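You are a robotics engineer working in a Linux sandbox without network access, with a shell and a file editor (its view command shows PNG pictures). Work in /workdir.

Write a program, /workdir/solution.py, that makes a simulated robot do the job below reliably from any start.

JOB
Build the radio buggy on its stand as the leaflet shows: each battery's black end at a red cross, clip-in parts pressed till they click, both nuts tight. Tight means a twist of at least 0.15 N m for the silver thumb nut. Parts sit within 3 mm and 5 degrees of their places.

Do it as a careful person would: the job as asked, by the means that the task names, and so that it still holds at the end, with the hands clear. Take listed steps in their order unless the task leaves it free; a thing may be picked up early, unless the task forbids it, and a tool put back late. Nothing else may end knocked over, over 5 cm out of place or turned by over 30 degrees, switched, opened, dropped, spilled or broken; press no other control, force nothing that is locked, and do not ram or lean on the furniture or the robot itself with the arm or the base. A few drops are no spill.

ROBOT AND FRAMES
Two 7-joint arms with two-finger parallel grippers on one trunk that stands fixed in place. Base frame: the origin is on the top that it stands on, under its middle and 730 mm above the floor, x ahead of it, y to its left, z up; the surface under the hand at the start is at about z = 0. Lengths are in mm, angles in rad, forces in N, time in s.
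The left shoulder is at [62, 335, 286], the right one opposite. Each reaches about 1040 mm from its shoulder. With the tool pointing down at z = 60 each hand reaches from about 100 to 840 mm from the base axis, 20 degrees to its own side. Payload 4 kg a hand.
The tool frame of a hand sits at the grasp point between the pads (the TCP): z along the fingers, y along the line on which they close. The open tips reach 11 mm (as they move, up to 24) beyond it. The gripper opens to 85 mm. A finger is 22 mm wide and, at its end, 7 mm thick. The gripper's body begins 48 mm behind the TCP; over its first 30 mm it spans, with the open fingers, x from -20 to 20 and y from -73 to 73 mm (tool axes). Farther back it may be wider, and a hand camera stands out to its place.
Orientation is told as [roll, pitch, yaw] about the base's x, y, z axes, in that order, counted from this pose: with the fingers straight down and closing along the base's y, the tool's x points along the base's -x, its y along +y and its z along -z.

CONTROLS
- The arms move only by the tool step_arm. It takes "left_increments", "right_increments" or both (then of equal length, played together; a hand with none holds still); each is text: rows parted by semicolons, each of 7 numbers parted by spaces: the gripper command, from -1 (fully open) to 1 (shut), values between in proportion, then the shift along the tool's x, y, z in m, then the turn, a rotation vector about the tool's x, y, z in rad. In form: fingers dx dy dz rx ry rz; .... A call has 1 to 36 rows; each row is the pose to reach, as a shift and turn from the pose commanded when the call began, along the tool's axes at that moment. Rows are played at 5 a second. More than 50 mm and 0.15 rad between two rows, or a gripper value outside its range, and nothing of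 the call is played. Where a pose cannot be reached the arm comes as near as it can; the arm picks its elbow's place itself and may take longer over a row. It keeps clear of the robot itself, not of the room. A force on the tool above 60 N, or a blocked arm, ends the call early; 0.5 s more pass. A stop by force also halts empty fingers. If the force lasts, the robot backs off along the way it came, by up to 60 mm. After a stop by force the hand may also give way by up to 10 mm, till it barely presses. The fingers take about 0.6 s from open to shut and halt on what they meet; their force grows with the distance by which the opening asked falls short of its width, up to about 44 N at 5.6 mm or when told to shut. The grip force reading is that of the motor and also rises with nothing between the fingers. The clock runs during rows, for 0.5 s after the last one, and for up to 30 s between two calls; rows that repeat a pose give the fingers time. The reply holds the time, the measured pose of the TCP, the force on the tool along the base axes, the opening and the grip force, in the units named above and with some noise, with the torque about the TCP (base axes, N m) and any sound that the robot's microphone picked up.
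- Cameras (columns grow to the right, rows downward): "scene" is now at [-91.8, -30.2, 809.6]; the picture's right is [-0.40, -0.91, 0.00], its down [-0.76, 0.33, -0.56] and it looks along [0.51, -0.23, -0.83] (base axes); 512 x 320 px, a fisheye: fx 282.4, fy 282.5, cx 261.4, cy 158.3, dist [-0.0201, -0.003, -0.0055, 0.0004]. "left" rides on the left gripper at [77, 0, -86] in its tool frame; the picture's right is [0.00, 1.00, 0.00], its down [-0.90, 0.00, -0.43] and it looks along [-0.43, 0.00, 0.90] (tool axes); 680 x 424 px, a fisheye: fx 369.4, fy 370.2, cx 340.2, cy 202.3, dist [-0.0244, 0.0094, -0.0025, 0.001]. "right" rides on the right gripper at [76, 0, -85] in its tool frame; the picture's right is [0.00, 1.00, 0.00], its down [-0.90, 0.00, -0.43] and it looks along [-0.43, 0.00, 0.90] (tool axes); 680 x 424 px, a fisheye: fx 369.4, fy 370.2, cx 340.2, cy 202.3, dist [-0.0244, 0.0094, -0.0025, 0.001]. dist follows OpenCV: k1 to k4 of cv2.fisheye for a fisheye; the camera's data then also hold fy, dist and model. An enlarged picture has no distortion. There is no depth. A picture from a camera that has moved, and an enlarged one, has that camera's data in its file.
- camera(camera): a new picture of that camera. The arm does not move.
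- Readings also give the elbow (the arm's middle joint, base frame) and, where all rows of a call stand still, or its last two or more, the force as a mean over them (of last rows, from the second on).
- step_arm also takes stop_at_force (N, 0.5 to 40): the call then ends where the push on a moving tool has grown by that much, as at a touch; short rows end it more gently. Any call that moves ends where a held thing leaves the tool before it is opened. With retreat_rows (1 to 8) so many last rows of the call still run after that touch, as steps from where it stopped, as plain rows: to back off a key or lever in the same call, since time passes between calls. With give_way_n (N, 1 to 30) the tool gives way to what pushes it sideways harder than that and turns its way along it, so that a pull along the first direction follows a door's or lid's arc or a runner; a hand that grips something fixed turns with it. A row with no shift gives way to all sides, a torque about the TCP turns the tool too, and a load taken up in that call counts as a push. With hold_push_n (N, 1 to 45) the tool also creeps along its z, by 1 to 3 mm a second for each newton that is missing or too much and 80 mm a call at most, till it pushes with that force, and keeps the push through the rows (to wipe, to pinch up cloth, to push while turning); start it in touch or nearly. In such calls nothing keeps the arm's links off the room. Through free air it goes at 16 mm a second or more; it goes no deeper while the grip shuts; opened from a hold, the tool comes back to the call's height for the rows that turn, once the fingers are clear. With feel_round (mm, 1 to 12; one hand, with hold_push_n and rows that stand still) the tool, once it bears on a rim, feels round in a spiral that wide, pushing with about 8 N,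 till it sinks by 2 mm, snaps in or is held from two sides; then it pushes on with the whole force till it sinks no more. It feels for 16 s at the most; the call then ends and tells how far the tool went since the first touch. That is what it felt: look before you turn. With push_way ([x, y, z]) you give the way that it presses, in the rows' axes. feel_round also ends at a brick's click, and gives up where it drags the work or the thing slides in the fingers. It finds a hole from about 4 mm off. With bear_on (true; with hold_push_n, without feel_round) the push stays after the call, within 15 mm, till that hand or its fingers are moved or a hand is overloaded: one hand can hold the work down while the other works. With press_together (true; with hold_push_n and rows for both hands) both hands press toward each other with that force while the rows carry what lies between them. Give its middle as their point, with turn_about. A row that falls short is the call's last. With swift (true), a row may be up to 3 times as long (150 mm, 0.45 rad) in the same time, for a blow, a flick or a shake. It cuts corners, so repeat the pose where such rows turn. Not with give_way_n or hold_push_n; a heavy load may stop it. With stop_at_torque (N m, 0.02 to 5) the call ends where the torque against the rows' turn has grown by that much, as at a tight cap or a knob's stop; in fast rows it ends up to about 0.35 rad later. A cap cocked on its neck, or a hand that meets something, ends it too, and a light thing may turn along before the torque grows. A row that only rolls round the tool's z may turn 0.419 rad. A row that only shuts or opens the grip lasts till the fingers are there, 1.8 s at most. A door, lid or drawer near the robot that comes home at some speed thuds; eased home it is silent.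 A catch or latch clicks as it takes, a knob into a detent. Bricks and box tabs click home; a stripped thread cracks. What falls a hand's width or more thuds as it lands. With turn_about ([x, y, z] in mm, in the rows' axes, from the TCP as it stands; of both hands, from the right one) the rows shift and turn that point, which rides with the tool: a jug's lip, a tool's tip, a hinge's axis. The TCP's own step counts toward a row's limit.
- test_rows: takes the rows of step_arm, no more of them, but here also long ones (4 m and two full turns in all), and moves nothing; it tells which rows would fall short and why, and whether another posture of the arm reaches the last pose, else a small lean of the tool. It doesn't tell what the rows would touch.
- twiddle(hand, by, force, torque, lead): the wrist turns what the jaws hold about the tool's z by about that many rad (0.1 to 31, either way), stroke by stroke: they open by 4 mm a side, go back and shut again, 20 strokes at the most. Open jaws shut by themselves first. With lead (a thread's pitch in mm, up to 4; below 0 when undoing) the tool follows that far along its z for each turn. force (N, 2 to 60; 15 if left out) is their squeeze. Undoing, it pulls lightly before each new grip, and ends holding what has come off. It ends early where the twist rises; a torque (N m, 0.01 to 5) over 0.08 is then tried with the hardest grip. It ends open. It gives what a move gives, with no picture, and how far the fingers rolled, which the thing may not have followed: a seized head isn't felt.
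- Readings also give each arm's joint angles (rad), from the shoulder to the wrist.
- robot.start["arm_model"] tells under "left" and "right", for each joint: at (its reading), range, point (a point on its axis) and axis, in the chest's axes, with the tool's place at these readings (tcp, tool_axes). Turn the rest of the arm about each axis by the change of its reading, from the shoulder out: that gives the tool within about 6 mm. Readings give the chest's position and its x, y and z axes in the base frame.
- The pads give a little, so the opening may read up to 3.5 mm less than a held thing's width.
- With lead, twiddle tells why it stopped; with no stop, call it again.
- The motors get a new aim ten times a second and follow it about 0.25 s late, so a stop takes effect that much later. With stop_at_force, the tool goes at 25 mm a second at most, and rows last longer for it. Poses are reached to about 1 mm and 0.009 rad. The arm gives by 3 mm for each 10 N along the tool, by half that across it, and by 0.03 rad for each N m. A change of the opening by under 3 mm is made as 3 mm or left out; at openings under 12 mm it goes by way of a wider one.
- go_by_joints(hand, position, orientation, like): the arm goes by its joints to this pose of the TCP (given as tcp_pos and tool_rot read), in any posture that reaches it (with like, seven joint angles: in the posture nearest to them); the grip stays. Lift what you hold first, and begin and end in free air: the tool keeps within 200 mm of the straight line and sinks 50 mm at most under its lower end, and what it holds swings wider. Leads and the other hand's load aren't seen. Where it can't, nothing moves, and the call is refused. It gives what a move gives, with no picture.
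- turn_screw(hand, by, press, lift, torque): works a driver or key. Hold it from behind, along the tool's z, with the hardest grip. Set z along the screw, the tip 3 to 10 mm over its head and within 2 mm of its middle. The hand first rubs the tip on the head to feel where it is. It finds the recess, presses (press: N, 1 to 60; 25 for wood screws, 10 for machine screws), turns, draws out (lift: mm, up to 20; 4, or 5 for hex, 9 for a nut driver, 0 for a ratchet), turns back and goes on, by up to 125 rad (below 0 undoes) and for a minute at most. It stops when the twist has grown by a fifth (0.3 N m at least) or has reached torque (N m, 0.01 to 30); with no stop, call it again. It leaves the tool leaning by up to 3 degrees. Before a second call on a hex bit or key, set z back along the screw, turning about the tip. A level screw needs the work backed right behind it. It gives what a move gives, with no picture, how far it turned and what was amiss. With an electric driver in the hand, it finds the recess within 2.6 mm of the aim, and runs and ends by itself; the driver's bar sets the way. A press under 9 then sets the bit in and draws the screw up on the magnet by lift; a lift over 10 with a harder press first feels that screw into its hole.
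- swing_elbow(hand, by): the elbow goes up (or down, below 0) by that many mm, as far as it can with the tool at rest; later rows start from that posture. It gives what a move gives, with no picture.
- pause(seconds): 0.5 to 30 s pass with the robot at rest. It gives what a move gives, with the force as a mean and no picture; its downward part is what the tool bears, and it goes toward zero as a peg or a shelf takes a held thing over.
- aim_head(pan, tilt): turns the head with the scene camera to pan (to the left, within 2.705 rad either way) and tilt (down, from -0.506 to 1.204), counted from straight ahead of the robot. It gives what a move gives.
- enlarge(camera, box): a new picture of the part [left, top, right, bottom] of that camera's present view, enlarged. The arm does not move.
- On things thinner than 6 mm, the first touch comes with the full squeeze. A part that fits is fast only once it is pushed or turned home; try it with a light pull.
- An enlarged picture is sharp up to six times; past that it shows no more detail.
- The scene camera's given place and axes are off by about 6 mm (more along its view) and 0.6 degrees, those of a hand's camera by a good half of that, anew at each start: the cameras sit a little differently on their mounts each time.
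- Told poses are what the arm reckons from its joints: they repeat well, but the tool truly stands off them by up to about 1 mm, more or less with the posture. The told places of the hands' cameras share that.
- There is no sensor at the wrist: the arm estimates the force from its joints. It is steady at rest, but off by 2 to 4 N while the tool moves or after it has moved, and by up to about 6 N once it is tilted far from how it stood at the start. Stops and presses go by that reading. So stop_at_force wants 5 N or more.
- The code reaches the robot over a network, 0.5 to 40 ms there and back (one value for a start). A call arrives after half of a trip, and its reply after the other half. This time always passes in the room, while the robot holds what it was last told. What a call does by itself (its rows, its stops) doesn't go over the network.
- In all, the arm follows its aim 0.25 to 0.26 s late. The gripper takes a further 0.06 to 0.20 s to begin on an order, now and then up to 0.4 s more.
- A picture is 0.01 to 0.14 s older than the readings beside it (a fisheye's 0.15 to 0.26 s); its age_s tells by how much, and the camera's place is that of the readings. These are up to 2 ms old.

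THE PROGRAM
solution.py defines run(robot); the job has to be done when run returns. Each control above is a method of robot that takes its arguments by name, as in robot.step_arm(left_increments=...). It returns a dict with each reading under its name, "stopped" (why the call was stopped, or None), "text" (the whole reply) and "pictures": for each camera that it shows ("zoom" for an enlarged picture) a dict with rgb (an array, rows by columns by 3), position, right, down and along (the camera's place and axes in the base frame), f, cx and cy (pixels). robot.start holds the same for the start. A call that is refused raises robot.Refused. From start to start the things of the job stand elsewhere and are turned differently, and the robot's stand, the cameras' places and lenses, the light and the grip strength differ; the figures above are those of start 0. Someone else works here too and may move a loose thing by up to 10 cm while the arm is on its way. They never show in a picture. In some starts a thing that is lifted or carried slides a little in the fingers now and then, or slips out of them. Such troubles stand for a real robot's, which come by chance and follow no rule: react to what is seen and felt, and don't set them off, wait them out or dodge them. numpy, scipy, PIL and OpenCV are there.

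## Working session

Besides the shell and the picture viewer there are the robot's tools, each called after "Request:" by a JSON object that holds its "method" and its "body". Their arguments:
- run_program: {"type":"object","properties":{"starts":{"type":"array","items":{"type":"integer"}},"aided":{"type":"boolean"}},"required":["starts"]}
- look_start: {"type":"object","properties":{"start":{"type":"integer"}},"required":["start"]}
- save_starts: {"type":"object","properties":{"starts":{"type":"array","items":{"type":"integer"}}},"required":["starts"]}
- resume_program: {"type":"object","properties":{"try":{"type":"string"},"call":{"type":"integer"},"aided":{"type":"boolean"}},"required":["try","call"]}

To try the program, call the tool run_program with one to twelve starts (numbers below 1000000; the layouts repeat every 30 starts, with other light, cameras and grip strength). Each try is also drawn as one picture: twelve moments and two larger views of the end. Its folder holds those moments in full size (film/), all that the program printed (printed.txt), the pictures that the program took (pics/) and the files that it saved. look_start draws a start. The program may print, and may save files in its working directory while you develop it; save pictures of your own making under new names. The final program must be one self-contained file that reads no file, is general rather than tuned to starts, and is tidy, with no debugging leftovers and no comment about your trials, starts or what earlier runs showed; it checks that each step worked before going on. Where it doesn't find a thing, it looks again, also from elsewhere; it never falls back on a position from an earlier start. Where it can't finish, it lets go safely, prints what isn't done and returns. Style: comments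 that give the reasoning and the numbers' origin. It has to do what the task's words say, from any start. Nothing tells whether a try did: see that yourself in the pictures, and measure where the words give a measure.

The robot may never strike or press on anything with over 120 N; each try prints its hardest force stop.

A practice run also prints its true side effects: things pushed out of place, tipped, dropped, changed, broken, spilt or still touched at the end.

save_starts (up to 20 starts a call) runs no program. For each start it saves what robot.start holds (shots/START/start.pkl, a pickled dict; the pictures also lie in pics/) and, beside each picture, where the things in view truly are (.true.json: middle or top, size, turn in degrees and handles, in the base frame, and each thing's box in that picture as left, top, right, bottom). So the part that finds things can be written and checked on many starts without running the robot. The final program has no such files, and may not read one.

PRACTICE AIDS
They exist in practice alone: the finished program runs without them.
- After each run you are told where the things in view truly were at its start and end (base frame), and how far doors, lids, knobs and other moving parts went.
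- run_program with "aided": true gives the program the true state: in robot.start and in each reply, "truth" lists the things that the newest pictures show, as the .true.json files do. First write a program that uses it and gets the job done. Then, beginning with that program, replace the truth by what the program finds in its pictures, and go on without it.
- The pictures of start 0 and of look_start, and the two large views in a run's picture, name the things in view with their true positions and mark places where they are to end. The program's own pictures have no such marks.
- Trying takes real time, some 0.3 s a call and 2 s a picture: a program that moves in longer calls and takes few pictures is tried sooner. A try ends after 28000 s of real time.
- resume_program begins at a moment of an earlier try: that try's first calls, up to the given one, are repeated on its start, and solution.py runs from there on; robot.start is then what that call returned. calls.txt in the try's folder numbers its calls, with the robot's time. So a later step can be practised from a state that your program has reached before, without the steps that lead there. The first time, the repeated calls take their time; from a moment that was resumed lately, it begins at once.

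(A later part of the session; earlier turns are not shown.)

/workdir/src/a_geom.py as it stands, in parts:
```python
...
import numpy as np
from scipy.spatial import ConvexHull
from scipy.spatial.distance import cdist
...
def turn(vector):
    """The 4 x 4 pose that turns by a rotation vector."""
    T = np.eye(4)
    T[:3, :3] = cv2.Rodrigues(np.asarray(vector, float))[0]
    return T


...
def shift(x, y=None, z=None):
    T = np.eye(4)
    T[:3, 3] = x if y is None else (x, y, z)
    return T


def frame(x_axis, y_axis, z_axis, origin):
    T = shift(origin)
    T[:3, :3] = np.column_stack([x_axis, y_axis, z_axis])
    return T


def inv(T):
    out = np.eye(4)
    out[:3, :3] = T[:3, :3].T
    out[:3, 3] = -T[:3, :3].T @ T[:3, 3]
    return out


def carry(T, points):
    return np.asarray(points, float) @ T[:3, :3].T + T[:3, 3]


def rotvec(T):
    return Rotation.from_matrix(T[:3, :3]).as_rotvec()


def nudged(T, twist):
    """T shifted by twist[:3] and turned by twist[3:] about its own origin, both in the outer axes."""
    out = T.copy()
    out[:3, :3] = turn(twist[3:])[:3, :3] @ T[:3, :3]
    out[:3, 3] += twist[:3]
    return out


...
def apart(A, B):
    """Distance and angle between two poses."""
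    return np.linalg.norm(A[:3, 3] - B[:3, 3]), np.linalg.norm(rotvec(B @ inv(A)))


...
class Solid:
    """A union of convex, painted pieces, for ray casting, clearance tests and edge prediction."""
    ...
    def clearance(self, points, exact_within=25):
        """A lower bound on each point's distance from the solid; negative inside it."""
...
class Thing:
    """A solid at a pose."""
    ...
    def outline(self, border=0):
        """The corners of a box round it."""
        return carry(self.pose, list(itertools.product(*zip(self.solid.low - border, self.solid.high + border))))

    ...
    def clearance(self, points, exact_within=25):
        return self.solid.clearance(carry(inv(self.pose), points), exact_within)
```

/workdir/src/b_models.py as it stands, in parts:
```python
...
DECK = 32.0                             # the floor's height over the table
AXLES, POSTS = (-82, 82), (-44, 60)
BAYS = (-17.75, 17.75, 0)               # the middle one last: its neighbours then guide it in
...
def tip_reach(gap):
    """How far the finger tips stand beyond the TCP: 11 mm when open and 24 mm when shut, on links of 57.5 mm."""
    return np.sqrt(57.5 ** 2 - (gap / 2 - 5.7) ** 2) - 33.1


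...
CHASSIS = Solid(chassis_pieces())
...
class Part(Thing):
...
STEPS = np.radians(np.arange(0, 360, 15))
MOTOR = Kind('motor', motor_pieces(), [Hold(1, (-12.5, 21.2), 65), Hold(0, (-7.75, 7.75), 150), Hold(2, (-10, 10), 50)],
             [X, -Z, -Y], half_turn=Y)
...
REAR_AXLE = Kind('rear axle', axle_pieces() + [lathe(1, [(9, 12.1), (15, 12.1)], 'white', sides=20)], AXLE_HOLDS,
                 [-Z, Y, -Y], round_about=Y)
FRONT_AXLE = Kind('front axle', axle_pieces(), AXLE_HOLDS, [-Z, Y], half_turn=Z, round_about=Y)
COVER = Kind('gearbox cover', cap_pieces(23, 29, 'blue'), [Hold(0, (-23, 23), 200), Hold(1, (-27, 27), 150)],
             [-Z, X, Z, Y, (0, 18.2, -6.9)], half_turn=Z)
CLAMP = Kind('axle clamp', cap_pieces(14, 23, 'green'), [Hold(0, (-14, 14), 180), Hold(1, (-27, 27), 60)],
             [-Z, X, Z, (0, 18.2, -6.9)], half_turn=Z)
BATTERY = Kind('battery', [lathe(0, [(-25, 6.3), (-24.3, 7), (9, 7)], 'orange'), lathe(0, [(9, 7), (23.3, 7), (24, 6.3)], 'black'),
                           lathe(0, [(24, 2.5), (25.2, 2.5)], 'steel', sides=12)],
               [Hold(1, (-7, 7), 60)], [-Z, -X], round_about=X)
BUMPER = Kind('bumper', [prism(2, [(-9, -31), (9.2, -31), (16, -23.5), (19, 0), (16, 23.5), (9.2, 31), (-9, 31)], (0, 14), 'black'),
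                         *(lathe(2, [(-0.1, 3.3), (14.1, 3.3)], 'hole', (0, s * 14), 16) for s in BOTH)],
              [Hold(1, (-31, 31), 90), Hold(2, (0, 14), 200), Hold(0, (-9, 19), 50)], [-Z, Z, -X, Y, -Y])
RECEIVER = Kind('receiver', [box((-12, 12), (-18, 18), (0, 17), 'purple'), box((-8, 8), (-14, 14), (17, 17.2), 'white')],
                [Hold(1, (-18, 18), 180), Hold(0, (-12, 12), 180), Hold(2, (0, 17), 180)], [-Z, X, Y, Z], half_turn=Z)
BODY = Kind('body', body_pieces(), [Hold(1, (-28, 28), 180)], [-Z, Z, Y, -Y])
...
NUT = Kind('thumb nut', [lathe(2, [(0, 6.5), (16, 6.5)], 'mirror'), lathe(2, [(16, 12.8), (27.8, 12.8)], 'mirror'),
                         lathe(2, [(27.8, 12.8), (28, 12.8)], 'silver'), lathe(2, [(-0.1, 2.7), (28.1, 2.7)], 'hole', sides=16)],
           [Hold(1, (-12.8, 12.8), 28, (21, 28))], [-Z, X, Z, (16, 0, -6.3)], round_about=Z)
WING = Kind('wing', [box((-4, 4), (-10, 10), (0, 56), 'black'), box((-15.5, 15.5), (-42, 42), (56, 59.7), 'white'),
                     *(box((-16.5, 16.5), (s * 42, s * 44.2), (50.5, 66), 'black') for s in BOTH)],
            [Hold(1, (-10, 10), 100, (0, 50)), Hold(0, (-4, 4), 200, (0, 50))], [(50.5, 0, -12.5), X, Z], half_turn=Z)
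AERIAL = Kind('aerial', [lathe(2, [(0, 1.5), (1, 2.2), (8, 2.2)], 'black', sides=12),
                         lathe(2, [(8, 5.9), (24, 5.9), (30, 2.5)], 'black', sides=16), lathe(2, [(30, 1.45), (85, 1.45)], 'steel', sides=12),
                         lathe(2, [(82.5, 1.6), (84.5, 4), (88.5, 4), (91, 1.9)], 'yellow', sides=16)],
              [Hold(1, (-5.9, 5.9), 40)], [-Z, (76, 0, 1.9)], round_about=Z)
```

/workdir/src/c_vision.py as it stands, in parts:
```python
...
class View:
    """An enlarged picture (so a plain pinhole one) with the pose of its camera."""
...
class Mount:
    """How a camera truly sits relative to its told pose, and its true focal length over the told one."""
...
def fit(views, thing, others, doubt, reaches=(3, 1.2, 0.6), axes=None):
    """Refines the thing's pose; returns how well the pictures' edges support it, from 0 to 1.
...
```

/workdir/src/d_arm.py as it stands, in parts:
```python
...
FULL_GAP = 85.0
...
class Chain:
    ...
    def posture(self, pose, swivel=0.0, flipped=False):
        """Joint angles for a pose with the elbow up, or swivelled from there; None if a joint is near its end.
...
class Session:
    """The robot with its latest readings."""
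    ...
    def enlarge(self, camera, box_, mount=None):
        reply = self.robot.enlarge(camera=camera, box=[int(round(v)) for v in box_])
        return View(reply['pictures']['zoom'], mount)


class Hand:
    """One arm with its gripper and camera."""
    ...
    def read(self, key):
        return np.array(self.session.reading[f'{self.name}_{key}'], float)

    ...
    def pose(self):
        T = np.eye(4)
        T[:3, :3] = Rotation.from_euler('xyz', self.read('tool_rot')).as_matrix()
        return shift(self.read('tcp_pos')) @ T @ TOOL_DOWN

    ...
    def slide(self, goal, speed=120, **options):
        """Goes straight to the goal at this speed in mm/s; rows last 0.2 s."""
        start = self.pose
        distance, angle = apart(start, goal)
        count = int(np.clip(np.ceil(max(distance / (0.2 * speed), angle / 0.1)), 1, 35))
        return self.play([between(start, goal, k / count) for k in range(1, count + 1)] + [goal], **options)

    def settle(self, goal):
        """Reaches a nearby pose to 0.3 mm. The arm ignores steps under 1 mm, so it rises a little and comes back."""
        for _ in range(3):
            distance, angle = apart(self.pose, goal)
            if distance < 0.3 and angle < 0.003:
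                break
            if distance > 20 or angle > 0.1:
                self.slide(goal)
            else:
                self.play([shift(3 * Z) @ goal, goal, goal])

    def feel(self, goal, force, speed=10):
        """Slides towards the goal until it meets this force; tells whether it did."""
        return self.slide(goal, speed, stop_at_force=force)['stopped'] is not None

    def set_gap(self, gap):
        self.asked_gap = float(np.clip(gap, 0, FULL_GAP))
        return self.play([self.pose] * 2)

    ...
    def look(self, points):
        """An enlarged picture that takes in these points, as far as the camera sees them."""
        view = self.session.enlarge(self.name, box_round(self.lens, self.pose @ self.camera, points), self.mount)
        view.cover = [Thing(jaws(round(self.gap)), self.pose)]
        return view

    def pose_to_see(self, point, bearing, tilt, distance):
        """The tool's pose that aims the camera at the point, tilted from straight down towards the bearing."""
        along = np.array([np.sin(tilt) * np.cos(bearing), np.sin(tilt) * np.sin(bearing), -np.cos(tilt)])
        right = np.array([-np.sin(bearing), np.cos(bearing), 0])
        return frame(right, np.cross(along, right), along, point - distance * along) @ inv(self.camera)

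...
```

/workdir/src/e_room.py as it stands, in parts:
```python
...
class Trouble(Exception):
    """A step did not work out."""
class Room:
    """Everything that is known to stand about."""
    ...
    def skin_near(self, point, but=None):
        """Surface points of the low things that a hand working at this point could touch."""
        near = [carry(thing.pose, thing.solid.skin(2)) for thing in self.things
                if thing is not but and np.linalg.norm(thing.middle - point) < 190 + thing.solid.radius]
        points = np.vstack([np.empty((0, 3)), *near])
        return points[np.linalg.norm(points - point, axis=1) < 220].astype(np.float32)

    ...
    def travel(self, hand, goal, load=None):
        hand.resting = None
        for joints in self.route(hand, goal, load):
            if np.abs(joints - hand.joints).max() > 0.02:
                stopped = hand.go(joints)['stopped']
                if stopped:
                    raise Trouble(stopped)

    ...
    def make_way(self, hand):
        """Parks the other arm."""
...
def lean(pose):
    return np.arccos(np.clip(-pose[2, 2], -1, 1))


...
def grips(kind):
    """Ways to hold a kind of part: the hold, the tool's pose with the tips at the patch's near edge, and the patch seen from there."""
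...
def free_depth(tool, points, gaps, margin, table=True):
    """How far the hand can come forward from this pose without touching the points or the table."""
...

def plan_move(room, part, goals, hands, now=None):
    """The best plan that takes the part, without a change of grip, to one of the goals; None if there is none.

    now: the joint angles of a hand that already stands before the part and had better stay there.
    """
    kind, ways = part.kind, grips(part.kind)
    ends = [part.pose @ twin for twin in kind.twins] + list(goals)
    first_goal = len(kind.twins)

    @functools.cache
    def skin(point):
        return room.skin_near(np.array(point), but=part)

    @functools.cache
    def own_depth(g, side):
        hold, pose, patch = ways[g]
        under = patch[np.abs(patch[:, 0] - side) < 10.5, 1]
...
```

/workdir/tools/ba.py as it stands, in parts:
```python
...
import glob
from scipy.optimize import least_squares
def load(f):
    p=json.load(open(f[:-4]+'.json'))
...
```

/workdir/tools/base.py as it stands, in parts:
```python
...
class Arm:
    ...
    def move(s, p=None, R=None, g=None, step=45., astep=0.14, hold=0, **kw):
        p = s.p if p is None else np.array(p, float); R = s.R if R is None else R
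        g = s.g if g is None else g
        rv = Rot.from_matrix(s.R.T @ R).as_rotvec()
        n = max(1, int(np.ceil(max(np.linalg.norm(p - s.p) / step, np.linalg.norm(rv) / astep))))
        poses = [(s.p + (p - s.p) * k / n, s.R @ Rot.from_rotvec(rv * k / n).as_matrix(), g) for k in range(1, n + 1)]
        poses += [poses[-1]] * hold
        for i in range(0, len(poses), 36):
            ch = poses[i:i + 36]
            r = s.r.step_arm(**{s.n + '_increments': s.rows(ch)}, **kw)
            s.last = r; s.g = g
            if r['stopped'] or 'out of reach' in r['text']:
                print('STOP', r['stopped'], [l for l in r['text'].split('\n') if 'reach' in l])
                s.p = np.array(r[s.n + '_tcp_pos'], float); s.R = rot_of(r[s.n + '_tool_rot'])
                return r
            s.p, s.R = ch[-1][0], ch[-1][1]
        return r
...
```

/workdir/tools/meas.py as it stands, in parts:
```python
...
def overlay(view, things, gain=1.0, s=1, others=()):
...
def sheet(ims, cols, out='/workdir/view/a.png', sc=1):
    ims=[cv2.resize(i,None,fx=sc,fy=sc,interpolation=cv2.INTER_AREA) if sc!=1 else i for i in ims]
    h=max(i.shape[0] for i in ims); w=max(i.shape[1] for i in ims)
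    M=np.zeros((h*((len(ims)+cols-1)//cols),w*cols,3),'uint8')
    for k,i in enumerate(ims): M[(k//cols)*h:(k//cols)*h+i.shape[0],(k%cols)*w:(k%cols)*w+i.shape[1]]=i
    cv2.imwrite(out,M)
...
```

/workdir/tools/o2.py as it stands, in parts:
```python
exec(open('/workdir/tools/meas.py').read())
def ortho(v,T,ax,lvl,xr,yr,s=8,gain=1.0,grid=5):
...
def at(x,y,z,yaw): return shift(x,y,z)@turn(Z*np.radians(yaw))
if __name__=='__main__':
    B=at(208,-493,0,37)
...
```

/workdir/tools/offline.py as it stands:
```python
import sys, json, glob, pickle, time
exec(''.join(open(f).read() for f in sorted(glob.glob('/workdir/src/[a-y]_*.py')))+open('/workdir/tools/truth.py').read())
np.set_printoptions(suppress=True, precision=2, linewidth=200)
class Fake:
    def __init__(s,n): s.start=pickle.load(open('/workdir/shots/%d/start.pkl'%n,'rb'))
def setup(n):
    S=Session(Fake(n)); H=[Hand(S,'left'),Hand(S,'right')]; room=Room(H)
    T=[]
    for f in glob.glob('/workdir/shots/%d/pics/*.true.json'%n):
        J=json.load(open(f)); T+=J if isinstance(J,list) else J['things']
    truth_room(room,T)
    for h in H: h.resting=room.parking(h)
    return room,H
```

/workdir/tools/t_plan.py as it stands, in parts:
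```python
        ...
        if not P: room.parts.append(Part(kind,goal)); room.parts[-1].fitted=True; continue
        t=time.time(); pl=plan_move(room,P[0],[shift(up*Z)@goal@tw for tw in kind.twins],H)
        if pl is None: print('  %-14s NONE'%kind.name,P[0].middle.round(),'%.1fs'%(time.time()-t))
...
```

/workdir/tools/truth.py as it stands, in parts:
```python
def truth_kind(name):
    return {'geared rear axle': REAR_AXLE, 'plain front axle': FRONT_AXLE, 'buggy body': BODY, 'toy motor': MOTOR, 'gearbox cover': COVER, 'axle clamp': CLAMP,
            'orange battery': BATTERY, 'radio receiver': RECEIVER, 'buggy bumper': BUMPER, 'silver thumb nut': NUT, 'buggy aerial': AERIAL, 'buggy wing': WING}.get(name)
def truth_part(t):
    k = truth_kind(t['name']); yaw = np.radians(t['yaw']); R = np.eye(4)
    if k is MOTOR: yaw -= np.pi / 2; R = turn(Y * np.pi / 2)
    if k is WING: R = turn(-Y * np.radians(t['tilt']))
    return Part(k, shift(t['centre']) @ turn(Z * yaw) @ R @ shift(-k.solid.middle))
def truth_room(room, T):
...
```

```bash
cd /workdir && python3 - <<'E'
import re
s=open('src/e_room.py').read()
s=s.replace('''def plan_move(room, part, goals, hands, now=None):
    """The best plan that takes the part, without a change of grip, to one of the goals; None if there is none.

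    now: the joint angles of a hand that already stands before the part and had better stay there.
    """
    kind, ways = part.kind, grips(part.kind)
    ends = [part.pose @ twin for twin in kind.twins] + list(goals)
    first_goal = len(kind.twins)
''','''def plan_move(room, part, starts, goals, hands, now=None):
    """The best plan that takes the part, without a change of grip, from one of the starts to one of the goals; or None.

    now: the joint angles of a hand that already stands before the part and had better stay there.
    """
    kind, ways = part.kind, grips(part.kind)
    ends = [pose @ twin for pose in (*starts, *goals) for twin in kind.twins]
    first_goal = len(starts) * len(kind.twins)
''')
open('src/e_room.py','w').write(s)
s=open('tools/t_plan.py').read()
s=s.replace("plan_move(room,P[0],[shift(up*Z)@goal@tw for tw in kind.twins],H)","plan_move(room,P[0],[P[0].pose],[shift(up*Z)@goal],H)")
open('tools/t_plan.py','w').write(s)
E
python3 tools/t_plan.py 0 1 3
```

```text
start 0 15
  motor          NONE [392. 183.   8.] 2.7s
  rear axle      right cost 0.02 ax 1 open 14 lean  0  0 tip [-82.   44.   20.5] cam [1. 0. 0.] 0.1s
  gearbox cover  left  cost 0.64 ax 0 open 14 lean  0  0 tip [-76.   16.   14.3] cam [ 0. -1.  0.] 2.0s
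  front axle     left  cost 0.06 ax 1 open 14 lean  0  0 tip [82.  44.  20.5] cam [1. 0. 0.] 0.5s
  axle clamp     left  cost 0.72 ax 0 open 14 lean  0  0 tip [82.  16.  10.8] cam [ 0. -1.  0.] 1.9s
  battery        left  cost 0.05 ax 1 open 14 lean  0  0 tip [ -8.5 -17.8   8.2] cam [1. 0. 0.] 0.1s
  battery        left  cost 0.10 ax 1 open 14 lean  0  0 tip [-8.5 17.8  8.2] cam [1. 0. 0.] 0.1s
  battery        left  cost 0.04 ax 1 open 14 lean  0  0 tip [-8.5  0.  14.5] cam [1. 0. 0.] 0.1s
  bumper         right cost 0.37 ax 1 open 14 lean 15 15 tip [121.   -0.    4.3] cam [-1.  -0.  -0.3] 0.7s
  receiver       left  cost 2.32 ax 1 open 14 lean 30 30 tip [36.4 -0.  11.3] cam [ 0.9 -0.   0.5] 8.7s
  body           right cost 1.50 ax 1 open 14 lean 30 30 tip [ 5.5 -0.  27.5] cam [-0.9  0.  -0.5] 3.5s
  thumb nut      right cost 0.13 ax 1 open 14 lean  0  0 tip [-43.9   0.   55.9] cam [1. 0. 0.] 0.2s
  thumb nut      right cost 0.03 ax 1 open 14 lean  0  0 tip [60.1  0.  55.9] cam [1. 0. 0.] 0.1s
  aerial         right cost 0.66 ax 1 open 14 lean 15 15 tip [-80.9  13.   46.9] cam [1.  0.  0.3] 11.7s
  wing           NONE [ 509. -514.   12.] 2.6s
start 1 15
  motor          NONE [236. 431.   8.] 1.7s
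  rear axle      left  cost 0.01 ax 1 open 14 lean  0  0 tip [-82.   44.   20.5] cam [1. 0. 0.] 0.1s
  gearbox cover  left  cost 0.72 ax 0 open 14 lean  0  0 tip [-76.   16.   14.3] cam [ 0. -1.  0.] 1.7s
  front axle     left  cost 0.04 ax 1 open 14 lean  0  0 tip [82.  44.  20.5] cam [1. 0. 0.] 0.2s
  axle clamp     left  cost 0.59 ax 0 open 14 lean  0  0 tip [82.  16.  10.8] cam [ 0. -1.  0.] 1.9s
  battery        left  cost 0.09 ax 1 open 14 lean  0  0 tip [ -8.5 -17.8   8.2] cam [1. 0. 0.] 0.1s
  battery        left  cost 0.13 ax 1 open 14 lean  0  0 tip [-8.5 17.8  8.2] cam [1. 0. 0.] 0.1s
  battery        left  cost 0.08 ax 1 open 14 lean  0  0 tip [-8.5  0.  14.5] cam [1. 0. 0.] 0.1s
  bumper         right cost 0.42 ax 1 open 14 lean 15 15 tip [117.6  -0.    4.3] cam [ 1.   0.  -0.3] 0.4s
  receiver       left  cost 0.05 ax 1 open 14 lean  0  0 tip [38.   0.   6.9] cam [1. 0. 0.] 0.0s
  body           left  cost 0.04 ax 1 open 14 lean  0  0 tip [ 8.7  0.  23.5] cam [1. 0. 0.] 0.0s
  thumb nut      left  cost 0.13 ax 1 open 14 lean  0  0 tip [-43.9   0.   55.9] cam [1. 0. 0.] 0.1s
  thumb nut      left  cost 0.07 ax 1 open 14 lean  0  0 tip [60.1  0.  55.9] cam [1. 0. 0.] 0.1s
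  aerial         right cost 0.65 ax 1 open 14 lean 15 15 tip [-80.9  13.   46.9] cam [1.  0.  0.3] 11.5s
  wing           NONE [ 525. -399.   12.] 2.4s
start 3 15
  motor          left  cost 2.83 ax 1 open 14 lean 45 45 tip [-63.6  -2.1   9.7] cam [-0.7 -0.   0.7] 1.7s
  rear axle      right cost 0.01 ax 1 open 14 lean  0  0 tip [-82.   44.   20.5] cam [1. 0. 0.] 0.1s
  gearbox cover  left  cost 1.08 ax 0 open 14 lean 30 30 tip [-76.   14.2  16.1] cam [ 0.   0.9 -0.5] 5.0s
  front axle     left  cost 0.04 ax 1 open 14 lean  0  0 tip [82.  44.  20.5] cam [1. 0. 0.] 0.2s
  axle clamp     left  cost 0.73 ax 0 open 14 lean  0  0 tip [82.  16.  10.8] cam [ 0. -1.  0.] 1.8s
  battery        left  cost 0.07 ax 1 open 14 lean  0  0 tip [ -8.5 -17.8   8.2] cam [1. 0. 0.] 0.1s
  battery        left  cost 1.76 ax 1 open 14 lean 15  0 tip [ 3.5 17.7  9.9] cam [-1.  0.  0.] 19.5s
  battery        right cost 0.20 ax 1 open 14 lean  0  0 tip [-8.5  0.  14.5] cam [1. 0. 0.] 0.1s
  bumper         left  cost 0.13 ax 1 open 14 lean  0  0 tip [118.   0.   3.] cam [-1.  0.  0.] 0.1s
  receiver       right cost 0.10 ax 1 open 14 lean  0  0 tip [38.   0.   6.9] cam [1. 0. 0.] 0.0s
  body           left  cost 0.11 ax 1 open 14 lean  0  0 tip [ 8.7  0.  23.5] cam [1. 0. 0.] 0.0s
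  thumb nut      left  cost 0.12 ax 1 open 14 lean  0  0 tip [-43.9   0.   56.3] cam [1. 0. 0.] 0.1s
  thumb nut      right cost 0.19 ax 1 open 14 lean  0  0 tip [60.1  0.  55.9] cam [1. 0. 0.] 0.1s
  aerial         right cost 0.65 ax 1 open 14 lean 15 15 tip [-80.9  13.   46.9] cam [1.  0.  0.3] 11.1s
  wing           left  cost 1.43 ax 1 open 14 lean 22 45 tip [-109.9   -0.    21.7] cam [-0.7  0.  -0.7] 0.2s
```

```bash
cd /workdir && cat >> src/e_room.py <<'E'


def free_spots(room, part):
    """Places on the open table where the part can be put down for a new grip, the handiest first."""
    middle = room.chassis.middle
    spots = np.array(list(itertools.product(range(180, 481, 20), middle[1] + np.arange(-340, 341, 20), [5])))
    others = [thing for thing in (*room.things, *room.furniture) if thing is not part]
    spare = np.min([thing.clearance(spots) for thing in others], axis=0) - part.solid.radius
    cost = np.linalg.norm(spots - middle, axis=1) / 150 + np.abs(spots[:, 1]) / 400 - np.minimum(spare, 70) / 30
    chosen = []
    for k in np.argsort(cost):
        if spare[k] > 20 and all(np.linalg.norm(spots[k, :2] - spot[:2]) > 110 for spot in chosen):
            chosen.append(spots[k] * (1, 1, 0))
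    return chosen[:4]


def plan_stopover(room, part, goal):
    """The first move for a part that no single grip brings to its goal: onto the open table, turned more handily."""
    kind, hands, fallback = part.kind, room.hands, None
    down = -part.pose[2, :3]
    for spot, rest in itertools.product(free_spots(room, part), kind.rests):
        stops = [shift(spot) @ turn(Z * yaw) @ rest for yaw in STEPS]
        there = plan_move(room, part, [part.pose], stops, hands)
        if there is None:
            continue
        # If two moves will not do either, laying it on another face at least leads on.
        if fallback is None and all(down @ (twin[:3, :3].T @ -rest[2, :3]) < 0.9 for twin in kind.twins):
            fallback = there
        for _ in range(4):
            onward = plan_move(room, part, stops, [goal], hands)
            if onward is None:
                break
            there = plan_move(room, part, [part.pose], [onward.start], hands)
            if there is not None:
                return there
            stops = [stop for stop in stops if all(apart(stop @ twin, onward.start)[1] > 0.3 for twin in kind.twins)]
    return fallback
E
cat > tools/t_stage.py <<'E'
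exec(open('/workdir/tools/offline.py').read())
ST=[(MOTOR,(-66,-6.5,13),0),(REAR_AXLE,(-82,0,13),0),(COVER,(-76,0,0),0),(FRONT_AXLE,(82,0,13),0),(CLAMP,(82,0,0),0),(BATTERY,(-8,BAYS[0],7),3.5),(BATTERY,(-8,BAYS[1],7),3.5),(BATTERY,(-8,0,7),9.5),
(BUMPER,(110,0,0),0),(RECEIVER,(38,0,0),0),(BODY,(0,0,32),0),(NUT,(-44,0,34.5),0),(NUT,(60,0,34.5),0),(AERIAL,(-76,13,35.6),0),(WING,(-110.4,0,0),0)]
def show(room,kind,pl,t):
    A,B=pl.start@pl.grip,pl.goal@pl.grip; tip=carry(inv(room.chassis.pose)@B,(0,0,tip_reach(pl.hold.width)))
    print('  %-14s %-5s cost %.2f ax %d open %2d lean %2.0f %2.0f'%(kind.name,pl.hand.name,pl.cost,pl.hold.axis,pl.opening,np.degrees(lean(A)),np.degrees(lean(B))),'tip',tip.round(1),'cam',(inv(room.chassis.pose)@B)[:3,0].round(1),'up',pl.goal[2,:3].round(1),'%.1fs'%(time.time()-t))
for n in map(int,sys.argv[1:]):
    try: room,H=setup(n)
    except Exception as e: print('start',n,'skip'); continue
    print('start',n,len(room.parts))
    for kind,pos,up in ST:
        P=[p for p in room.parts if p.kind is kind and not p.fitted]
        goal=room.chassis.pose@shift(pos)
        if not P: room.parts.append(Part(kind,goal)); room.parts[-1].fitted=True; continue
        for hop in range(3) if kind in (MOTOR,WING) else ():
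            t=time.time(); pl=plan_move(room,P[0],[P[0].pose],[shift(up*Z)@goal],H)
            if pl: show(room,kind,pl,t); break
            pl=plan_stopover(room,P[0],shift(up*Z)@goal)
            if pl is None: print('  NONE',kind.name,P[0].middle); break
            show(room,kind,pl,t); P[0].pose=pl.goal
        P[0].pose=goal; P[0].fitted=True
E
python3 tools/t_stage.py 0 1 2 3 5
```

```text
start 0 15
  motor          left  cost 0.08 ax 1 open 14 lean  0  0 tip [ -80.  -130.   -28.5] cam [-0.7  0.7 -0. ] up [ 1.  0. -0.] 9.1s
  motor          right cost 3.19 ax 1 open 14 lean 60 30 tip [-62.7  -2.1  10.6] cam [ 0.9 -0.  -0.5] up [0. 0. 1.] 1.7s
  wing           right cost 0.17 ax 1 open 14 lean  0  1 tip [-279.9  -30.1  -25.8] cam [ 0.7 -0.7 -0. ] up [-1.  -0.   0.2] 3.1s
  wing           left  cost 1.73 ax 1 open 14 lean 31 45 tip [-109.9   -0.    21.7] cam [-0.7  0.  -0.7] up [0. 0. 1.] 0.2s
start 1 15
  motor          left  cost 0.21 ax 2 open 14 lean 15 15 tip [ -0.1 109.5 -26.2] cam [ 0.3  0.9 -0.3] up [ 1.  0. -0.] 14.8s
  motor          left  cost 2.81 ax 1 open 14 lean 45 45 tip [-63.6  -2.1   9.7] cam [-0.7 -0.   0.7] up [0. 0. 1.] 1.9s
  wing           right cost 0.25 ax 1 open 14 lean  0  1 tip [280.   -5.8 -24.8] cam [ 0.  1. -0.] up [-1.  -0.   0.2] 6.9s
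  wing           left  cost 1.93 ax 1 open 14 lean 16 60 tip [-106.5   -0.    29.7] cam [-0.5  0.  -0.9] up [0. 0. 1.] 0.8s
start 2 15
  motor          left  cost 0.30 ax 1 open 14 lean  0  0 tip [ 20.  110.  -28.5] cam [ 1. -0.  0.] up [ 1.  0. -0.] 10.7s
  motor          left  cost 3.34 ax 1 open 14 lean 60 30 tip [-60.8  -2.1  10.1] cam [ 0.9 -0.  -0.5] up [-0.  0. -1.] 2.0s
  wing           right cost 0.15 ax 1 open 14 lean  0  1 tip [-279.9  -30.1  -25.8] cam [ 0.7 -0.7 -0. ] up [-1.  -0.   0.2] 3.0s
  wing           left  cost 1.73 ax 1 open 14 lean 31 45 tip [-109.9   -0.    21.7] cam [-0.7  0.  -0.7] up [0. 0. 1.] 0.2s
start 3 15
  motor          left  cost 2.83 ax 1 open 14 lean 45 45 tip [-63.6  -2.1   9.7] cam [-0.7 -0.   0.7] up [0. 0. 1.] 1.8s
  wing           left  cost 1.43 ax 1 open 14 lean 22 45 tip [-109.9   -0.    21.7] cam [-0.7  0.  -0.7] up [0. 0. 1.] 0.2s
start 5 15
  motor          left  cost 0.05 ax 1 open 14 lean  0  0 tip [  -0.  -130.   -28.5] cam [ 0.9  0.5 -0. ] up [ 1.  0. -0.] 8.3s
  motor          right cost 3.13 ax 1 open 14 lean 60 30 tip [-62.7  -2.1  10.6] cam [ 0.9 -0.  -0.5] up [0. 0. 1.] 1.8s
  wing           right cost 0.08 ax 1 open 14 lean  0  1 tip [-279.9  -30.1  -25.8] cam [ 0.7 -0.7 -0. ] up [-1.  -0.   0.2] 2.9s
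  wing           left  cost 1.73 ax 1 open 14 lean 31 45 tip [-109.9   -0.    21.7] cam [-0.7  0.  -0.7] up [0. 0. 1.] 0.2s
```

```bash
cd /workdir && cat > src/g_work.py <<'E'


# ---------------------------------------------------------------- the work

class Step:
    """A part's place in the chassis' frame.

    entry: the height over that place from which it has to be well in line. let_go: the height at which the
    fingers leave it, where there is no room for them further down. top: where to press it, in its own frame.
    """

    def __init__(self, kind, place, entry, let_go=0, top=None):
        self.kind, self.place, self.entry, self.let_go, self.top = kind, shift(place), entry, let_go, top


LEAFLET_STEPS = [
    Step(MOTOR, (-66, -6.5, 13), 4),
    Step(REAR_AXLE, (AXLES[0], 0, 13), 13),
    Step(COVER, (-76, 0, 0), 25, top=(0, 0, 29)),
    Step(FRONT_AXLE, (AXLES[1], 0, 13), 7),
    Step(CLAMP, (AXLES[1], 0, 0), 6, top=(0, 0, 23)),
    *(Step(BATTERY, (-8, y, 7), 12, let_go=3.5 if y else 9.5, top=(0, 0, 7)) for y in BAYS),
    Step(BUMPER, (110, 0, 0), 11, top=(0, 0, 14)),
    Step(RECEIVER, (38, 0, 0), 5, top=(0, 0, 17)),
    Step(BODY, (0, 0, 32), 16),
    *(Step(NUT, (x, 0, 34.5), 14) for x in POSTS),
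    Step(AERIAL, (-76, 13, 35.6), 8),
    Step(WING, (-110.4, 0, 0), 35, top=(0, 0, 59.7)),
]


def lying_doubt(part, shift_, turn_):
    """How a part that lies on a level surface may be off."""
    spins = part.kind.round_about is not None and abs(part.pose[2, :3] @ part.kind.round_about) > 0.9
    return shift_, shift_, 0.3, 0.004, 0.004, 0.001 if spins else turn_


class Builder:
    def __init__(self, robot):
        self.session = Session(robot)
        self.hands = [Hand(self.session, name) for name in ('left', 'right')]
        self.room = Room(self.hands)

    # ------------------------------------------------------------ cameras

    def calibrate(self, hand):
        """Finds how the hand's camera truly sits, and the chassis with it, by looking at that from several sides."""
        room, chassis, shots = self.room, self.room.chassis, []
        room.make_way(hand)
        side = np.sign(hand.chain.shoulder[1])
        for bearing, tilt, distance in ((0, 0.45, 230), (-1.5, 0.6, 200), (-3.0, 0.45, 170), (-2.3, 0.2, 240), (1.2, 0.45, 200),
                                        (-0.8, 0.5, 180), (2.3, 0.45, 220)):
            pose = hand.pose_to_see(chassis.pose[:3, 3], side * bearing, tilt, distance)
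            joints, _ = room.posture(hand, [pose], FULL_GAP, low=True, like=hand.joints)
            if joints is None or len(shots) == 4:
                continue
            room.travel(hand, joints)
            view = hand.look(chassis.outline())
            seen = Thing(CHASSIS, chassis.pose)
            support = fit([view], seen, room.things[1:], (8, 8, 8, 0.02, 0.02, 0.03), (10, 5, 2.5, 1.2, 0.6))
            note('calibrate', hand.name, support, seen.pose[:3, 3], view=view, things=[seen])
            if support > 0.5:
                shots.append((view.told, inv(view.pose) @ seen.pose))
                hand.mount.offset, chassis.pose = solve_mount(shots, chassis.pose)
        note('mount', hand.mount.offset[:3, 3], np.degrees(rotvec(hand.mount.offset)), chassis.pose[:3, 3], np.degrees(rotvec(chassis.pose)))
        if len(shots) < 3:
            raise Trouble('the chassis cannot be made out')

    # ------------------------------------------------------------ taking

    def plan(self, part, goal, now=None):
        """The next move that brings the part to its goal, and whether it is the last."""
        room = self.room
        plan = now and plan_move(room, part, [part.pose], [goal], [now], now.joints)
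        plan = plan or plan_move(room, part, [part.pose], [goal], self.hands)
        if plan is not None:
            return plan, True
        plan = plan_stopover(room, part, goal)
        if plan is None:
            raise Trouble(f'there is no way to grip the {part.kind.name}')
        return plan, False

    def approach(self, part, plan):
        """Brings the hand before the part and looks at it; tells whether the plan still holds."""
        room, hand = self.room, plan.hand
        room.make_way(hand)
        part.pose = plan.start
        gap = min(FULL_GAP, plan.hold.width + plan.opening)
        tool = part.pose @ plan.grip
        joints, _ = room.posture(hand, [tool @ shift(-BACK_OFF * Z), tool, shift(40 * Z) @ tool], round(gap), margin=8)
        if joints is None:
            raise Trouble('out of reach')
        hand.set_gap(gap)
        room.travel(hand, joints)
        self.look_round(hand, part)
        distance, angle = apart(part.pose @ plan.grip, tool)
        tool = part.pose @ plan.grip
        room_left = free_depth(tool, room.skin_near(tool[:3, 3], but=part), (round(plan.hold.width), round(gap)), 0.7)
        note('approach', distance, angle, room_left)
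        return distance < 20 and angle < 0.2 and room_left > -0.5

    def grasp(self, part, plan):
        hand = plan.hand
        tool = part.pose @ plan.grip
        hand.slide(tool @ shift(-28 * Z))
        if hand.feel(tool, 12, speed=25):
            hand.slide(tool @ shift(-BACK_OFF * Z))
            raise Trouble('the fingers met something')
        hand.settle(tool, back=-tool[:3, 2])
        hand.set_gap(0)
        note('grasp', hand.gap, plan.hold.width, (inv(tool) @ hand.pose)[:3, 3], hand.read('ft_force'))
        if not -4 < hand.gap - plan.hold.width < 1.5:
            raise Trouble(f'the fingers missed the {part.kind.name}')
        plan.grip = inv(part.pose) @ hand.pose
        hand.slide(shift(40 * Z) @ hand.pose)
        self.check_grip(part, plan, [hand.look(carry(hand.pose @ inv(plan.grip), part.solid.corners))])

    def check_grip(self, part, plan, views):
        """Measures how the part sits in the fingers."""
        hand = plan.hand
        if hand.gap < plan.hold.width - 4:
            raise Trouble(f'the {part.kind.name} has slipped out')
        part.pose = hand.pose @ inv(plan.grip)
        spins = part.kind.round_about is not None and abs(part.kind.round_about[plan.hold.axis]) > 0.9
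        support = fit(views, part, self.room.things, (1.5, 0.4, 1.5, 0.01, 0.001 if spins else 0.05, 0.01), axes=hand.pose)
        change = inv(hand.pose) @ part.pose @ plan.grip
        note('in hand', support, carry(change, carry(inv(plan.grip), part.solid.middle)) - carry(inv(plan.grip), part.solid.middle),
             np.degrees(rotvec(change)), view=views[0], things=[part])
        plan.grip = inv(part.pose) @ hand.pose

    # ------------------------------------------------------------ putting

    def carry_over(self, part, plan, height):
        hand, load = plan.hand, (part, plan.grip)
        tool = plan.goal @ plan.grip
        joints, _ = self.room.posture(hand, [shift(height * Z) @ tool, tool], round(hand.gap), load, margin=8)
        if joints is None:
            raise Trouble('out of reach')
        self.room.travel(hand, joints, load)

    def let_go(self, part, plan):
        hand = plan.hand
        part.pose = hand.pose @ inv(plan.grip)
        hand.set_gap(plan.hold.width + LET_GO)
        hand.slide(hand.pose @ shift(-BACK_OFF * Z), speed=80)

    def put_down(self, part, plan):
        hand = plan.hand
        self.carry_over(part, plan, 25)
        self.check_grip(part, plan, [hand.look(carry(hand.pose @ inv(plan.grip), part.solid.corners))])
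        hand.slide(shift(5 * Z) @ plan.goal @ plan.grip)
        hand.feel(shift(-0.3 * Z) @ plan.goal @ plan.grip, 6)
        self.let_go(part, plan)
        part.pose = plan.goal

    def line_up(self, part, plan, step):
        """Holds the part just over its place. Part and chassis are measured in one picture, so the arm's errors drop out."""
        room, hand = self.room, plan.hand
        place = shift(-step.let_go * Z) @ inv(room.chassis.pose) @ plan.goal
        seen = Thing(CHASSIS, room.chassis.pose)
        hand.slide(shift((step.entry + 8) * Z) @ seen.pose @ place @ plan.grip)
        for _ in range(3):
            part.pose = hand.pose @ inv(plan.grip)
            views = [hand.look(np.vstack([part.outline(5), Thing(part.solid, seen.pose @ place).outline(25)]))]
            self.check_grip(part, plan, views)
            support = fit(views, seen, room.things[1:], (1.5, 1.5, 0.7, 0.002, 0.002, 0.004))
            off = inv(seen.pose @ place) @ part.pose
            note('line up', support, (inv(room.chassis.pose) @ seen.pose)[:3, 3], off[:3, 3], np.degrees(rotvec(off)), view=views[0], things=[seen, part])
            if np.linalg.norm(carry(inv(seen.pose), part.pose[:3, 3])[:2] - place[:2, 3]) < 0.35 and np.linalg.norm(rotvec(off)) < 0.01:
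                break
            hand.settle(shift((step.entry + 3) * Z) @ seen.pose @ place @ plan.grip)
        return seen.pose @ place @ plan.grip

    def put_in(self, part, plan, step):
        hand = plan.hand
        self.carry_over(part, plan, step.entry + 22 - step.let_go)
        tool = self.line_up(part, plan, step)
        hand.feel(shift((step.let_go - 1.5) * Z) @ tool, 8)
        note('down', hand.pose[:3, 3] - tool[:3, 3], hand.read('ft_force'), hand.read('wrist_torque'))
        return tool

    def bring(self, part, step):
        """Takes the part, by way of the table if need be, and sets it into its place; it is still held."""
        goal = shift(step.let_go * Z) @ self.room.chassis.pose @ step.place
        before = None
        for _ in range(8):
            plan, last = self.plan(part, goal, before)
            note('plan', part.kind.name, plan.hand.name, plan.cost, last, lean(plan.start @ plan.grip), lean(plan.goal @ plan.grip))
            before = plan.hand
            if not self.approach(part, plan):
                continue
            self.grasp(part, plan)
            if last:
                return plan, self.put_in(part, plan, step)
            self.put_down(part, plan)
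            before = None
        raise Trouble(f'the {part.kind.name} cannot be brought to its place')
E
cat >> src/c_vision.py <<'E'


def solve_mount(shots, guess):
    """A hand camera's offset and the level chassis' pose, from (told camera pose, chassis as that camera sees it) pairs."""
    def poses(v):
        return shift(v[:3]) @ turn(v[3:6]), nudged(guess, np.r_[v[6:9], 0, 0, v[9]])

    def misfit(v):
        offset, chassis = poses(v)
        errors = [inv(chassis) @ told @ offset @ seen for told, seen in shots]
        # The arm's own reckoning is good to about 0.5 mm and 0.003 rad; the cameras sit some 4 mm and 0.006 rad off.
        return np.r_[np.concatenate([np.r_[e[:3, 3] / 0.5, rotvec(e) / 0.003] for e in errors]),
                     v[:3] / 4, v[3:6] / 0.006, v[6:8] / 10, (chassis[2, 3] - DECK) / 0.5]

    return poses(least_squares(misfit, np.zeros(10), x_scale='jac').x)
E
python3 - <<'E'
s=open('/workdir/src/a_geom.py').read()
s=s.replace("from scipy.spatial import ConvexHull","from scipy.optimize import least_squares\nfrom scipy.spatial import ConvexHull")
open('/workdir/src/a_geom.py','w').write(s)
s=open('/workdir/src/d_arm.py').read()
s=s.replace("def settle(self, goal):","def settle(self, goal, back=Z):").replace("so it rises a little and comes back","so it draws back a little and returns").replace("shift(3 * Z) @ goal, goal, goal","shift(3 * back) @ goal, goal, goal")
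open('/workdir/src/d_arm.py','w').write(s)
E
cat > tools/dev.py <<'E'


import json, pickle, base64, zlib, time, traceback
np.set_printoptions(suppress=True, precision=2, linewidth=200)
KINDS_BY_NAME = {k.name: k for k in (MOTOR, REAR_AXLE, FRONT_AXLE, COVER, CLAMP, BATTERY, BUMPER, RECEIVER, BODY, NUT, WING, AERIAL)}
class DEV: calls = 0; notes = 0; clock = 0; robot = None; quiet = False
def keep(name, view, hand=None, **extra):
    cv2.imwrite(name + '.png', view.rgb[..., ::-1])
    T = view.told
    d = dict(position=T[:3, 3].tolist(), right=T[:3, 0].tolist(), down=T[:3, 1].tolist(), along=T[:3, 2].tolist(), f=view.told_f,
             cx=view.centre[0] + 0.5, cy=view.centre[1] + 0.5, mount=view.mount.offset.tolist(), **extra)
    if hand is not None: d.update(arm=hand.name, tool=hand.pose.tolist(), gap=hand.gap)
    json.dump(d, open(name + '.json', 'w'))
def odd(r):
    known = ('time_s', 'left_', 'right_', 'chest', 'head pan', 'left joints allow', 'right joints allow')
    return ' | '.join(l for l in r['text'].split('\n') if l.strip() and not l.startswith(known))
def log(text):
    with open('log.txt', 'a') as f: f.write(text + '\n')
def solid_name(s):
    for k, v in globals().items():
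        if v is s: return k
        if isinstance(v, Kind) and v.solid is s: return k + '.solid'
    return s.pieces
def note(*items, view=None, things=()):
    text = ' '.join('%.2f' % i if isinstance(i, (float, np.floating)) else str(i) for i in items)
    if view is not None:
        name = 'n%04d' % DEV.calls
        DEV.notes += 1
        cover = [(t.solid.pieces, t.pose) for t in view.cover]
        pickle.dump(dict(jpg=cv2.imencode('.png', view.rgb)[1], told=view.told, f=view.told_f, centre=view.centre, mount=view.mount.offset, cover=cover,
                         things=[(solid_name(t.solid), t.pose) for t in things], room=[(solid_name(t.solid), t.pose) for t in DEV.room.things], text=text), open(name + '_%d.pkl' % DEV.notes, 'wb'))
    log('%4d %6.1f  %s' % (DEV.calls, DEV.clock, text))
class Counting:
    def __init__(self, robot, start=None): self._r = robot; self.start = start or robot.start; self.Refused = robot.Refused; self.last = robot.start
    def __getattr__(self, name):
        def call(**a):
            r = getattr(self._r, name)(**a); DEV.calls += 1; DEV.clock = r.get('time_s', DEV.clock); self.last = r
            if name != 'enlarge' and (odd(r) or r.get('stopped')): log('%4d %6.1f    <%s> %s' % (DEV.calls, DEV.clock, name, odd(r)[:400]))
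            return r
        return call
def checkpoint(b, tag, **extra):
    b.session.call('pause', seconds=0.5)
    room = b.room
    state = dict(calls=DEV.calls, tag=tag, start=b.session.robot.start, hands=[(h.mount.offset, h.asked_gap, h.resting) for h in b.hands],
                 chassis=room.chassis.pose, racks=[(solid_name(t.solid), t.pose) for t in room.racks], furniture=[(solid_name(t.solid), t.pose) for t in room.furniture[1:]],
                 parts=[(p.kind.name, p.pose, p.fitted) for p in room.parts], **extra)
    pickle.dump(state, open('state_%s.pkl' % tag, 'wb'))
    log('CHECKPOINT %s call %d cpu %.0f' % (tag, DEV.calls, time.process_time()))
def unname(s): return eval(s) if isinstance(s, str) else Solid(s)
def restore(robot, state):
    b = Builder(Counting(robot, state['start'])); b.session.reading = robot.start; DEV.calls = state['calls']; room = DEV.room = b.room
    for h, (m, g, r) in zip(b.hands, state['hands']): h.mount.offset, h.asked_gap, h.resting = m, g, r
    room.chassis = Thing(CHASSIS, state['chassis']); room.racks = [Thing(unname(s), p) for s, p in state['racks']]
    room.furniture += [Thing(unname(s), p) for s, p in state['furniture']]
    for n, p, f in state['parts']: room.parts.append(Part(KINDS_BY_NAME[n], p)); room.parts[-1].fitted = f
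    return b
E
cat > tools/mk.sh <<'E'
#!/bin/bash
# mk.sh [dev main file [state.pkl]]: library + dev helpers + main -> solution.py
cd /workdir
if [ -n "$1" ]; then
  cat src/[a-y]_*.py tools/dev.py tools/truth.py > solution.py
  if [ -n "$2" ]; then python3 -c "
import sys,zlib,base64,pickle
d=open('$2','rb').read(); print('STATE = pickle.loads(zlib.decompress(base64.b64decode(%r)))'%base64.b64encode(zlib.compress(d))); print('resume at call',pickle.loads(d)['calls'],file=sys.stderr)" >> solution.py; else echo "STATE = None" >> solution.py; fi
  cat "$1" >> solution.py
else cat src/*.py > solution.py; fi
python3 -m py_compile solution.py && rm -rf __pycache__
E
cat > tools/main_aided.py <<'E'

def truth_of(b): 
    T = b.session.robot.last['truth']
    return T if isinstance(T, list) else T['things']
def aided_survey(b):
    S = b.session
    S.call('aim_head', pan=0, tilt=1.1)
    T = []
    for k, (u, v) in enumerate(itertools.product((60, 160, 260, 360), (60, 160))):
        view = S.enlarge('scene', (u - 10, v - 10, u + 110, v + 110))
        keep('tile%d' % k, view, truth=truth_of(b)); T += truth_of(b)
    for p in S.robot.start['truth'] if isinstance(S.robot.start['truth'], list) else S.robot.start['truth']['things']: T.append(p)
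    truth_room(b.room, T)
    print(len(b.room.parts), 'parts')
def look_round(self, hand, part):
    view = hand.look(part.outline(25))
    near = [truth_part(t) for t in truth_of(self) if truth_kind(t['name']) is part.kind]
    before = part.pose
    if near:
        t = min(near, key=lambda t: np.linalg.norm(t.middle - part.middle))
        if np.linalg.norm(t.middle - part.middle) > 4: note('MOVED', t.middle - part.middle); part.pose = min((t.pose @ w for w in part.kind.twins), key=lambda p: apart(p, part.pose)[1])
    support = fit([view], part, self.room.things, lying_doubt(part, 3, 0.05))
    note('look', part.kind.name, support, part.pose[:3, 3] - before[:3, 3], np.degrees(rotvec(part.pose @ inv(before))), view=view, things=[part])
Builder.look_round = look_round
def run(robot):
    try:
        if STATE is None:
            b = Builder(Counting(robot)); DEV.room = b.room
            aided_survey(b)
            for hand in b.hands: b.calibrate(hand)
            checkpoint(b, '0'); first = 0
        else:
            b = restore(robot, STATE); first = int(STATE['tag'])
        for k, step in list(enumerate(LEAFLET_STEPS))[first:first + COUNT]:
            part = [p for p in b.room.parts if p.kind is step.kind and not p.fitted][0]
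            plan, tool = b.bring(part, step)
            hand = plan.hand
            b.let_go(part, plan)
            part.pose = shift(-step.let_go * Z) @ plan.goal; part.fitted = True
            view = hand.look(part.outline(20)); seen = Part(part.kind, part.pose)
            s = fit([view], seen, [t for t in b.room.things if t is not part], (2, 2, 2, .05, .05, .05))
            note('placed', s, carry(inv(b.room.chassis.pose), seen.pose[:3, 3]) - step.place[:3, 3], np.degrees(rotvec(seen.pose @ inv(part.pose))), view=view, things=[seen])
            checkpoint(b, str(k + 1))
    except Exception:
        log(traceback.format_exc()); print(traceback.format_exc()[-600:])
COUNT = 2
E
cat > tools/shown.py <<'E'
"""shown.py run [calls...]: sheet of noted views with model edges"""
exec(open('/workdir/tools/meas.py').read())
def unname(s): return eval(s) if isinstance(s, str) else Solid(s)
def load_note(f):
    d=pickle.load(open(f,'rb')); T=d['told']; m=Mount(); m.offset=d['mount']
    v=View(dict(rgb=cv2.imdecode(d['jpg'],1),position=T[:3,3],right=T[:3,0],along=T[:3,2],f=d['f'],cx=d['centre'][0]+.5,cy=d['centre'][1]+.5),m)
    v.cover=[Thing(Solid(p),T) for p,T in d['cover']]
    v.things=[Thing(unname(s),T) for s,T in d['things']]
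    v.room=[Thing(unname(s),T) for s,T in d['room']]
    v.others=[t for t in v.room if not any(t.solid is u.solid and np.linalg.norm(t.middle-u.middle)<12 for u in v.things)]
    v.text=d['text']; return v
def notes(run,calls):
    fs=sorted(glob.glob('/workdir/runs/%s*/n[0-9]*.pkl'%run),key=lambda f:[int(x) for x in f.split('/n')[-1][:-4].split('_')])
    by={int(f.split('/n')[-1][:4]):f for f in fs}
    return [by[c] for c in (calls or by)]
if __name__=='__main__' and sys.argv[0].endswith('shown.py'):
    a=sys.argv[2:]; raw='raw' in a; a=[int(x) for x in a if x!='raw']
    ims=[]
    for f in notes(sys.argv[1],a):
        v=load_note(f); im=overlay(v,[] if raw else v.things,others=v.others)
        cv2.putText(im,f.split('/n')[-1][:4]+' '+v.text[:22],(5,22),0,0.7,(0,255,255),2); ims.append(im)
    n=len(ims); cols=1 if n==1 else 2 if n<=4 else 3 if n<=9 else 4 if n<=16 else 6
    sheet(ims,cols,sc=min(1,2.2/cols))
E
tools/mk.sh tools/main_aided.py
```

```text
(no output)
```

Request:
{"method": "run_program", "body": {"starts": [0], "aided": true}}

```text
start 0: the program ran to its end; ended at 140 s after 62 calls; force stops 0; side effects: buggy motor is still touched; picture: runs/009_start0/film.png
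truly, at the start (base frame, mm): geared rear axle middle [190.0, 74.0, 24.0], turned -95.0 degrees; plain front axle middle [224.0, 175.0, 24.0], turned -74.0 degrees; buggy body middle [208.0, -493.0, 16.0], turned 37.0 degrees; toy motor middle [392.0, 183.0, 8.0], turned -114.0 degrees; gearbox cover middle [401.0, 287.0, 14.0], turned 111.0 degrees; axle clamp middle [540.0, 205.0, 11.0], turned -139.0 degrees; orange battery middle [449.0, 225.0, 7.0], turned -21.0 degrees; orange battery middle [454.0, 120.0, 17.0], turned -178.0 degrees; orange battery middle [368.0, 13.0, 7.0], turned -48.0 degrees; radio receiver middle [221.0, -185.0, 9.0], turned 48.0 degrees; buggy bumper middle [382.0, -263.0, 7.0], turned 176.0 degrees; silver thumb nut middle [364.0, -358.0, 14.0], turned 43.0 degrees; silver thumb nut middle [545.0, -434.0, 14.0], turned -92.0 degrees; buggy aerial middle [450.0, -445.0, 58.0], turned -90.0 degrees; buggy wing middle [509.0, -514.0, 12.0], turned 87.0 degrees; buggy leaflet middle [604.0, -147.0, 133.0], turned -88.0 degrees
truly, at the end (base frame, mm): geared rear axle middle [190.0, 74.0, 24.0], turned -95.0 degrees; plain front axle middle [224.0, 175.0, 24.0], turned -74.0 degrees; buggy body middle [208.0, -493.0, 16.0], turned 37.0 degrees; toy motor middle [181.0, -68.0, 48.0], turned -39.0 degrees; gearbox cover middle [401.0, 287.0, 14.0], turned 111.0 degrees; axle clamp middle [540.0, 205.0, 11.0], turned -139.0 degrees; orange battery middle [449.0, 225.0, 7.0], turned -21.0 degrees; orange battery middle [454.0, 120.0, 17.0], turned -178.0 degrees; orange battery middle [368.0, 13.0, 7.0], turned -48.0 degrees; radio receiver middle [221.0, -185.0, 9.0], turned 48.0 degrees; buggy bumper middle [382.0, -263.0, 7.0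], turned 176.0 degrees; silver thumb nut middle [364.0, -358.0, 14.0], turned 43.0 degrees; silver thumb nut middle [545.0, -434.0, 14.0], turned -92.0 degrees; buggy aerial middle [450.0, -445.0, 58.0], turned -90.0 degrees; buggy wing middle [509.0, -514.0, 12.0], turned 87.0 degrees; buggy chassis middle [310.0, -149.0, 54.0], turned -90.0 degrees
15 parts
Traceback (most recent call last):
  File "solution.py", line 1462, in run
    plan, tool = b.bring(part, step)
                 ~~~~~~~^^^^^^^^^^^^
  File "solution.py", line 1347, in bring
    return plan, self.put_in(part, plan, step)
                 ~~~~~~~~~~~^^^^^^^^^^^^^^^^^^
  File "solution.py", line 1329, in put_in
    self.carry_over(part, plan, step.entry + 22 - step.let_go)
    ~~~~~~~~~~~~~~~^^^^^^^^^^^^^^^^^^^^^^^^^^^^^^^^^^^^^^^^^^^
  File "solution.py", line 1291, in carry_over
    raise Trouble('out of reach')
<run_path>.Trouble: out of reach
```

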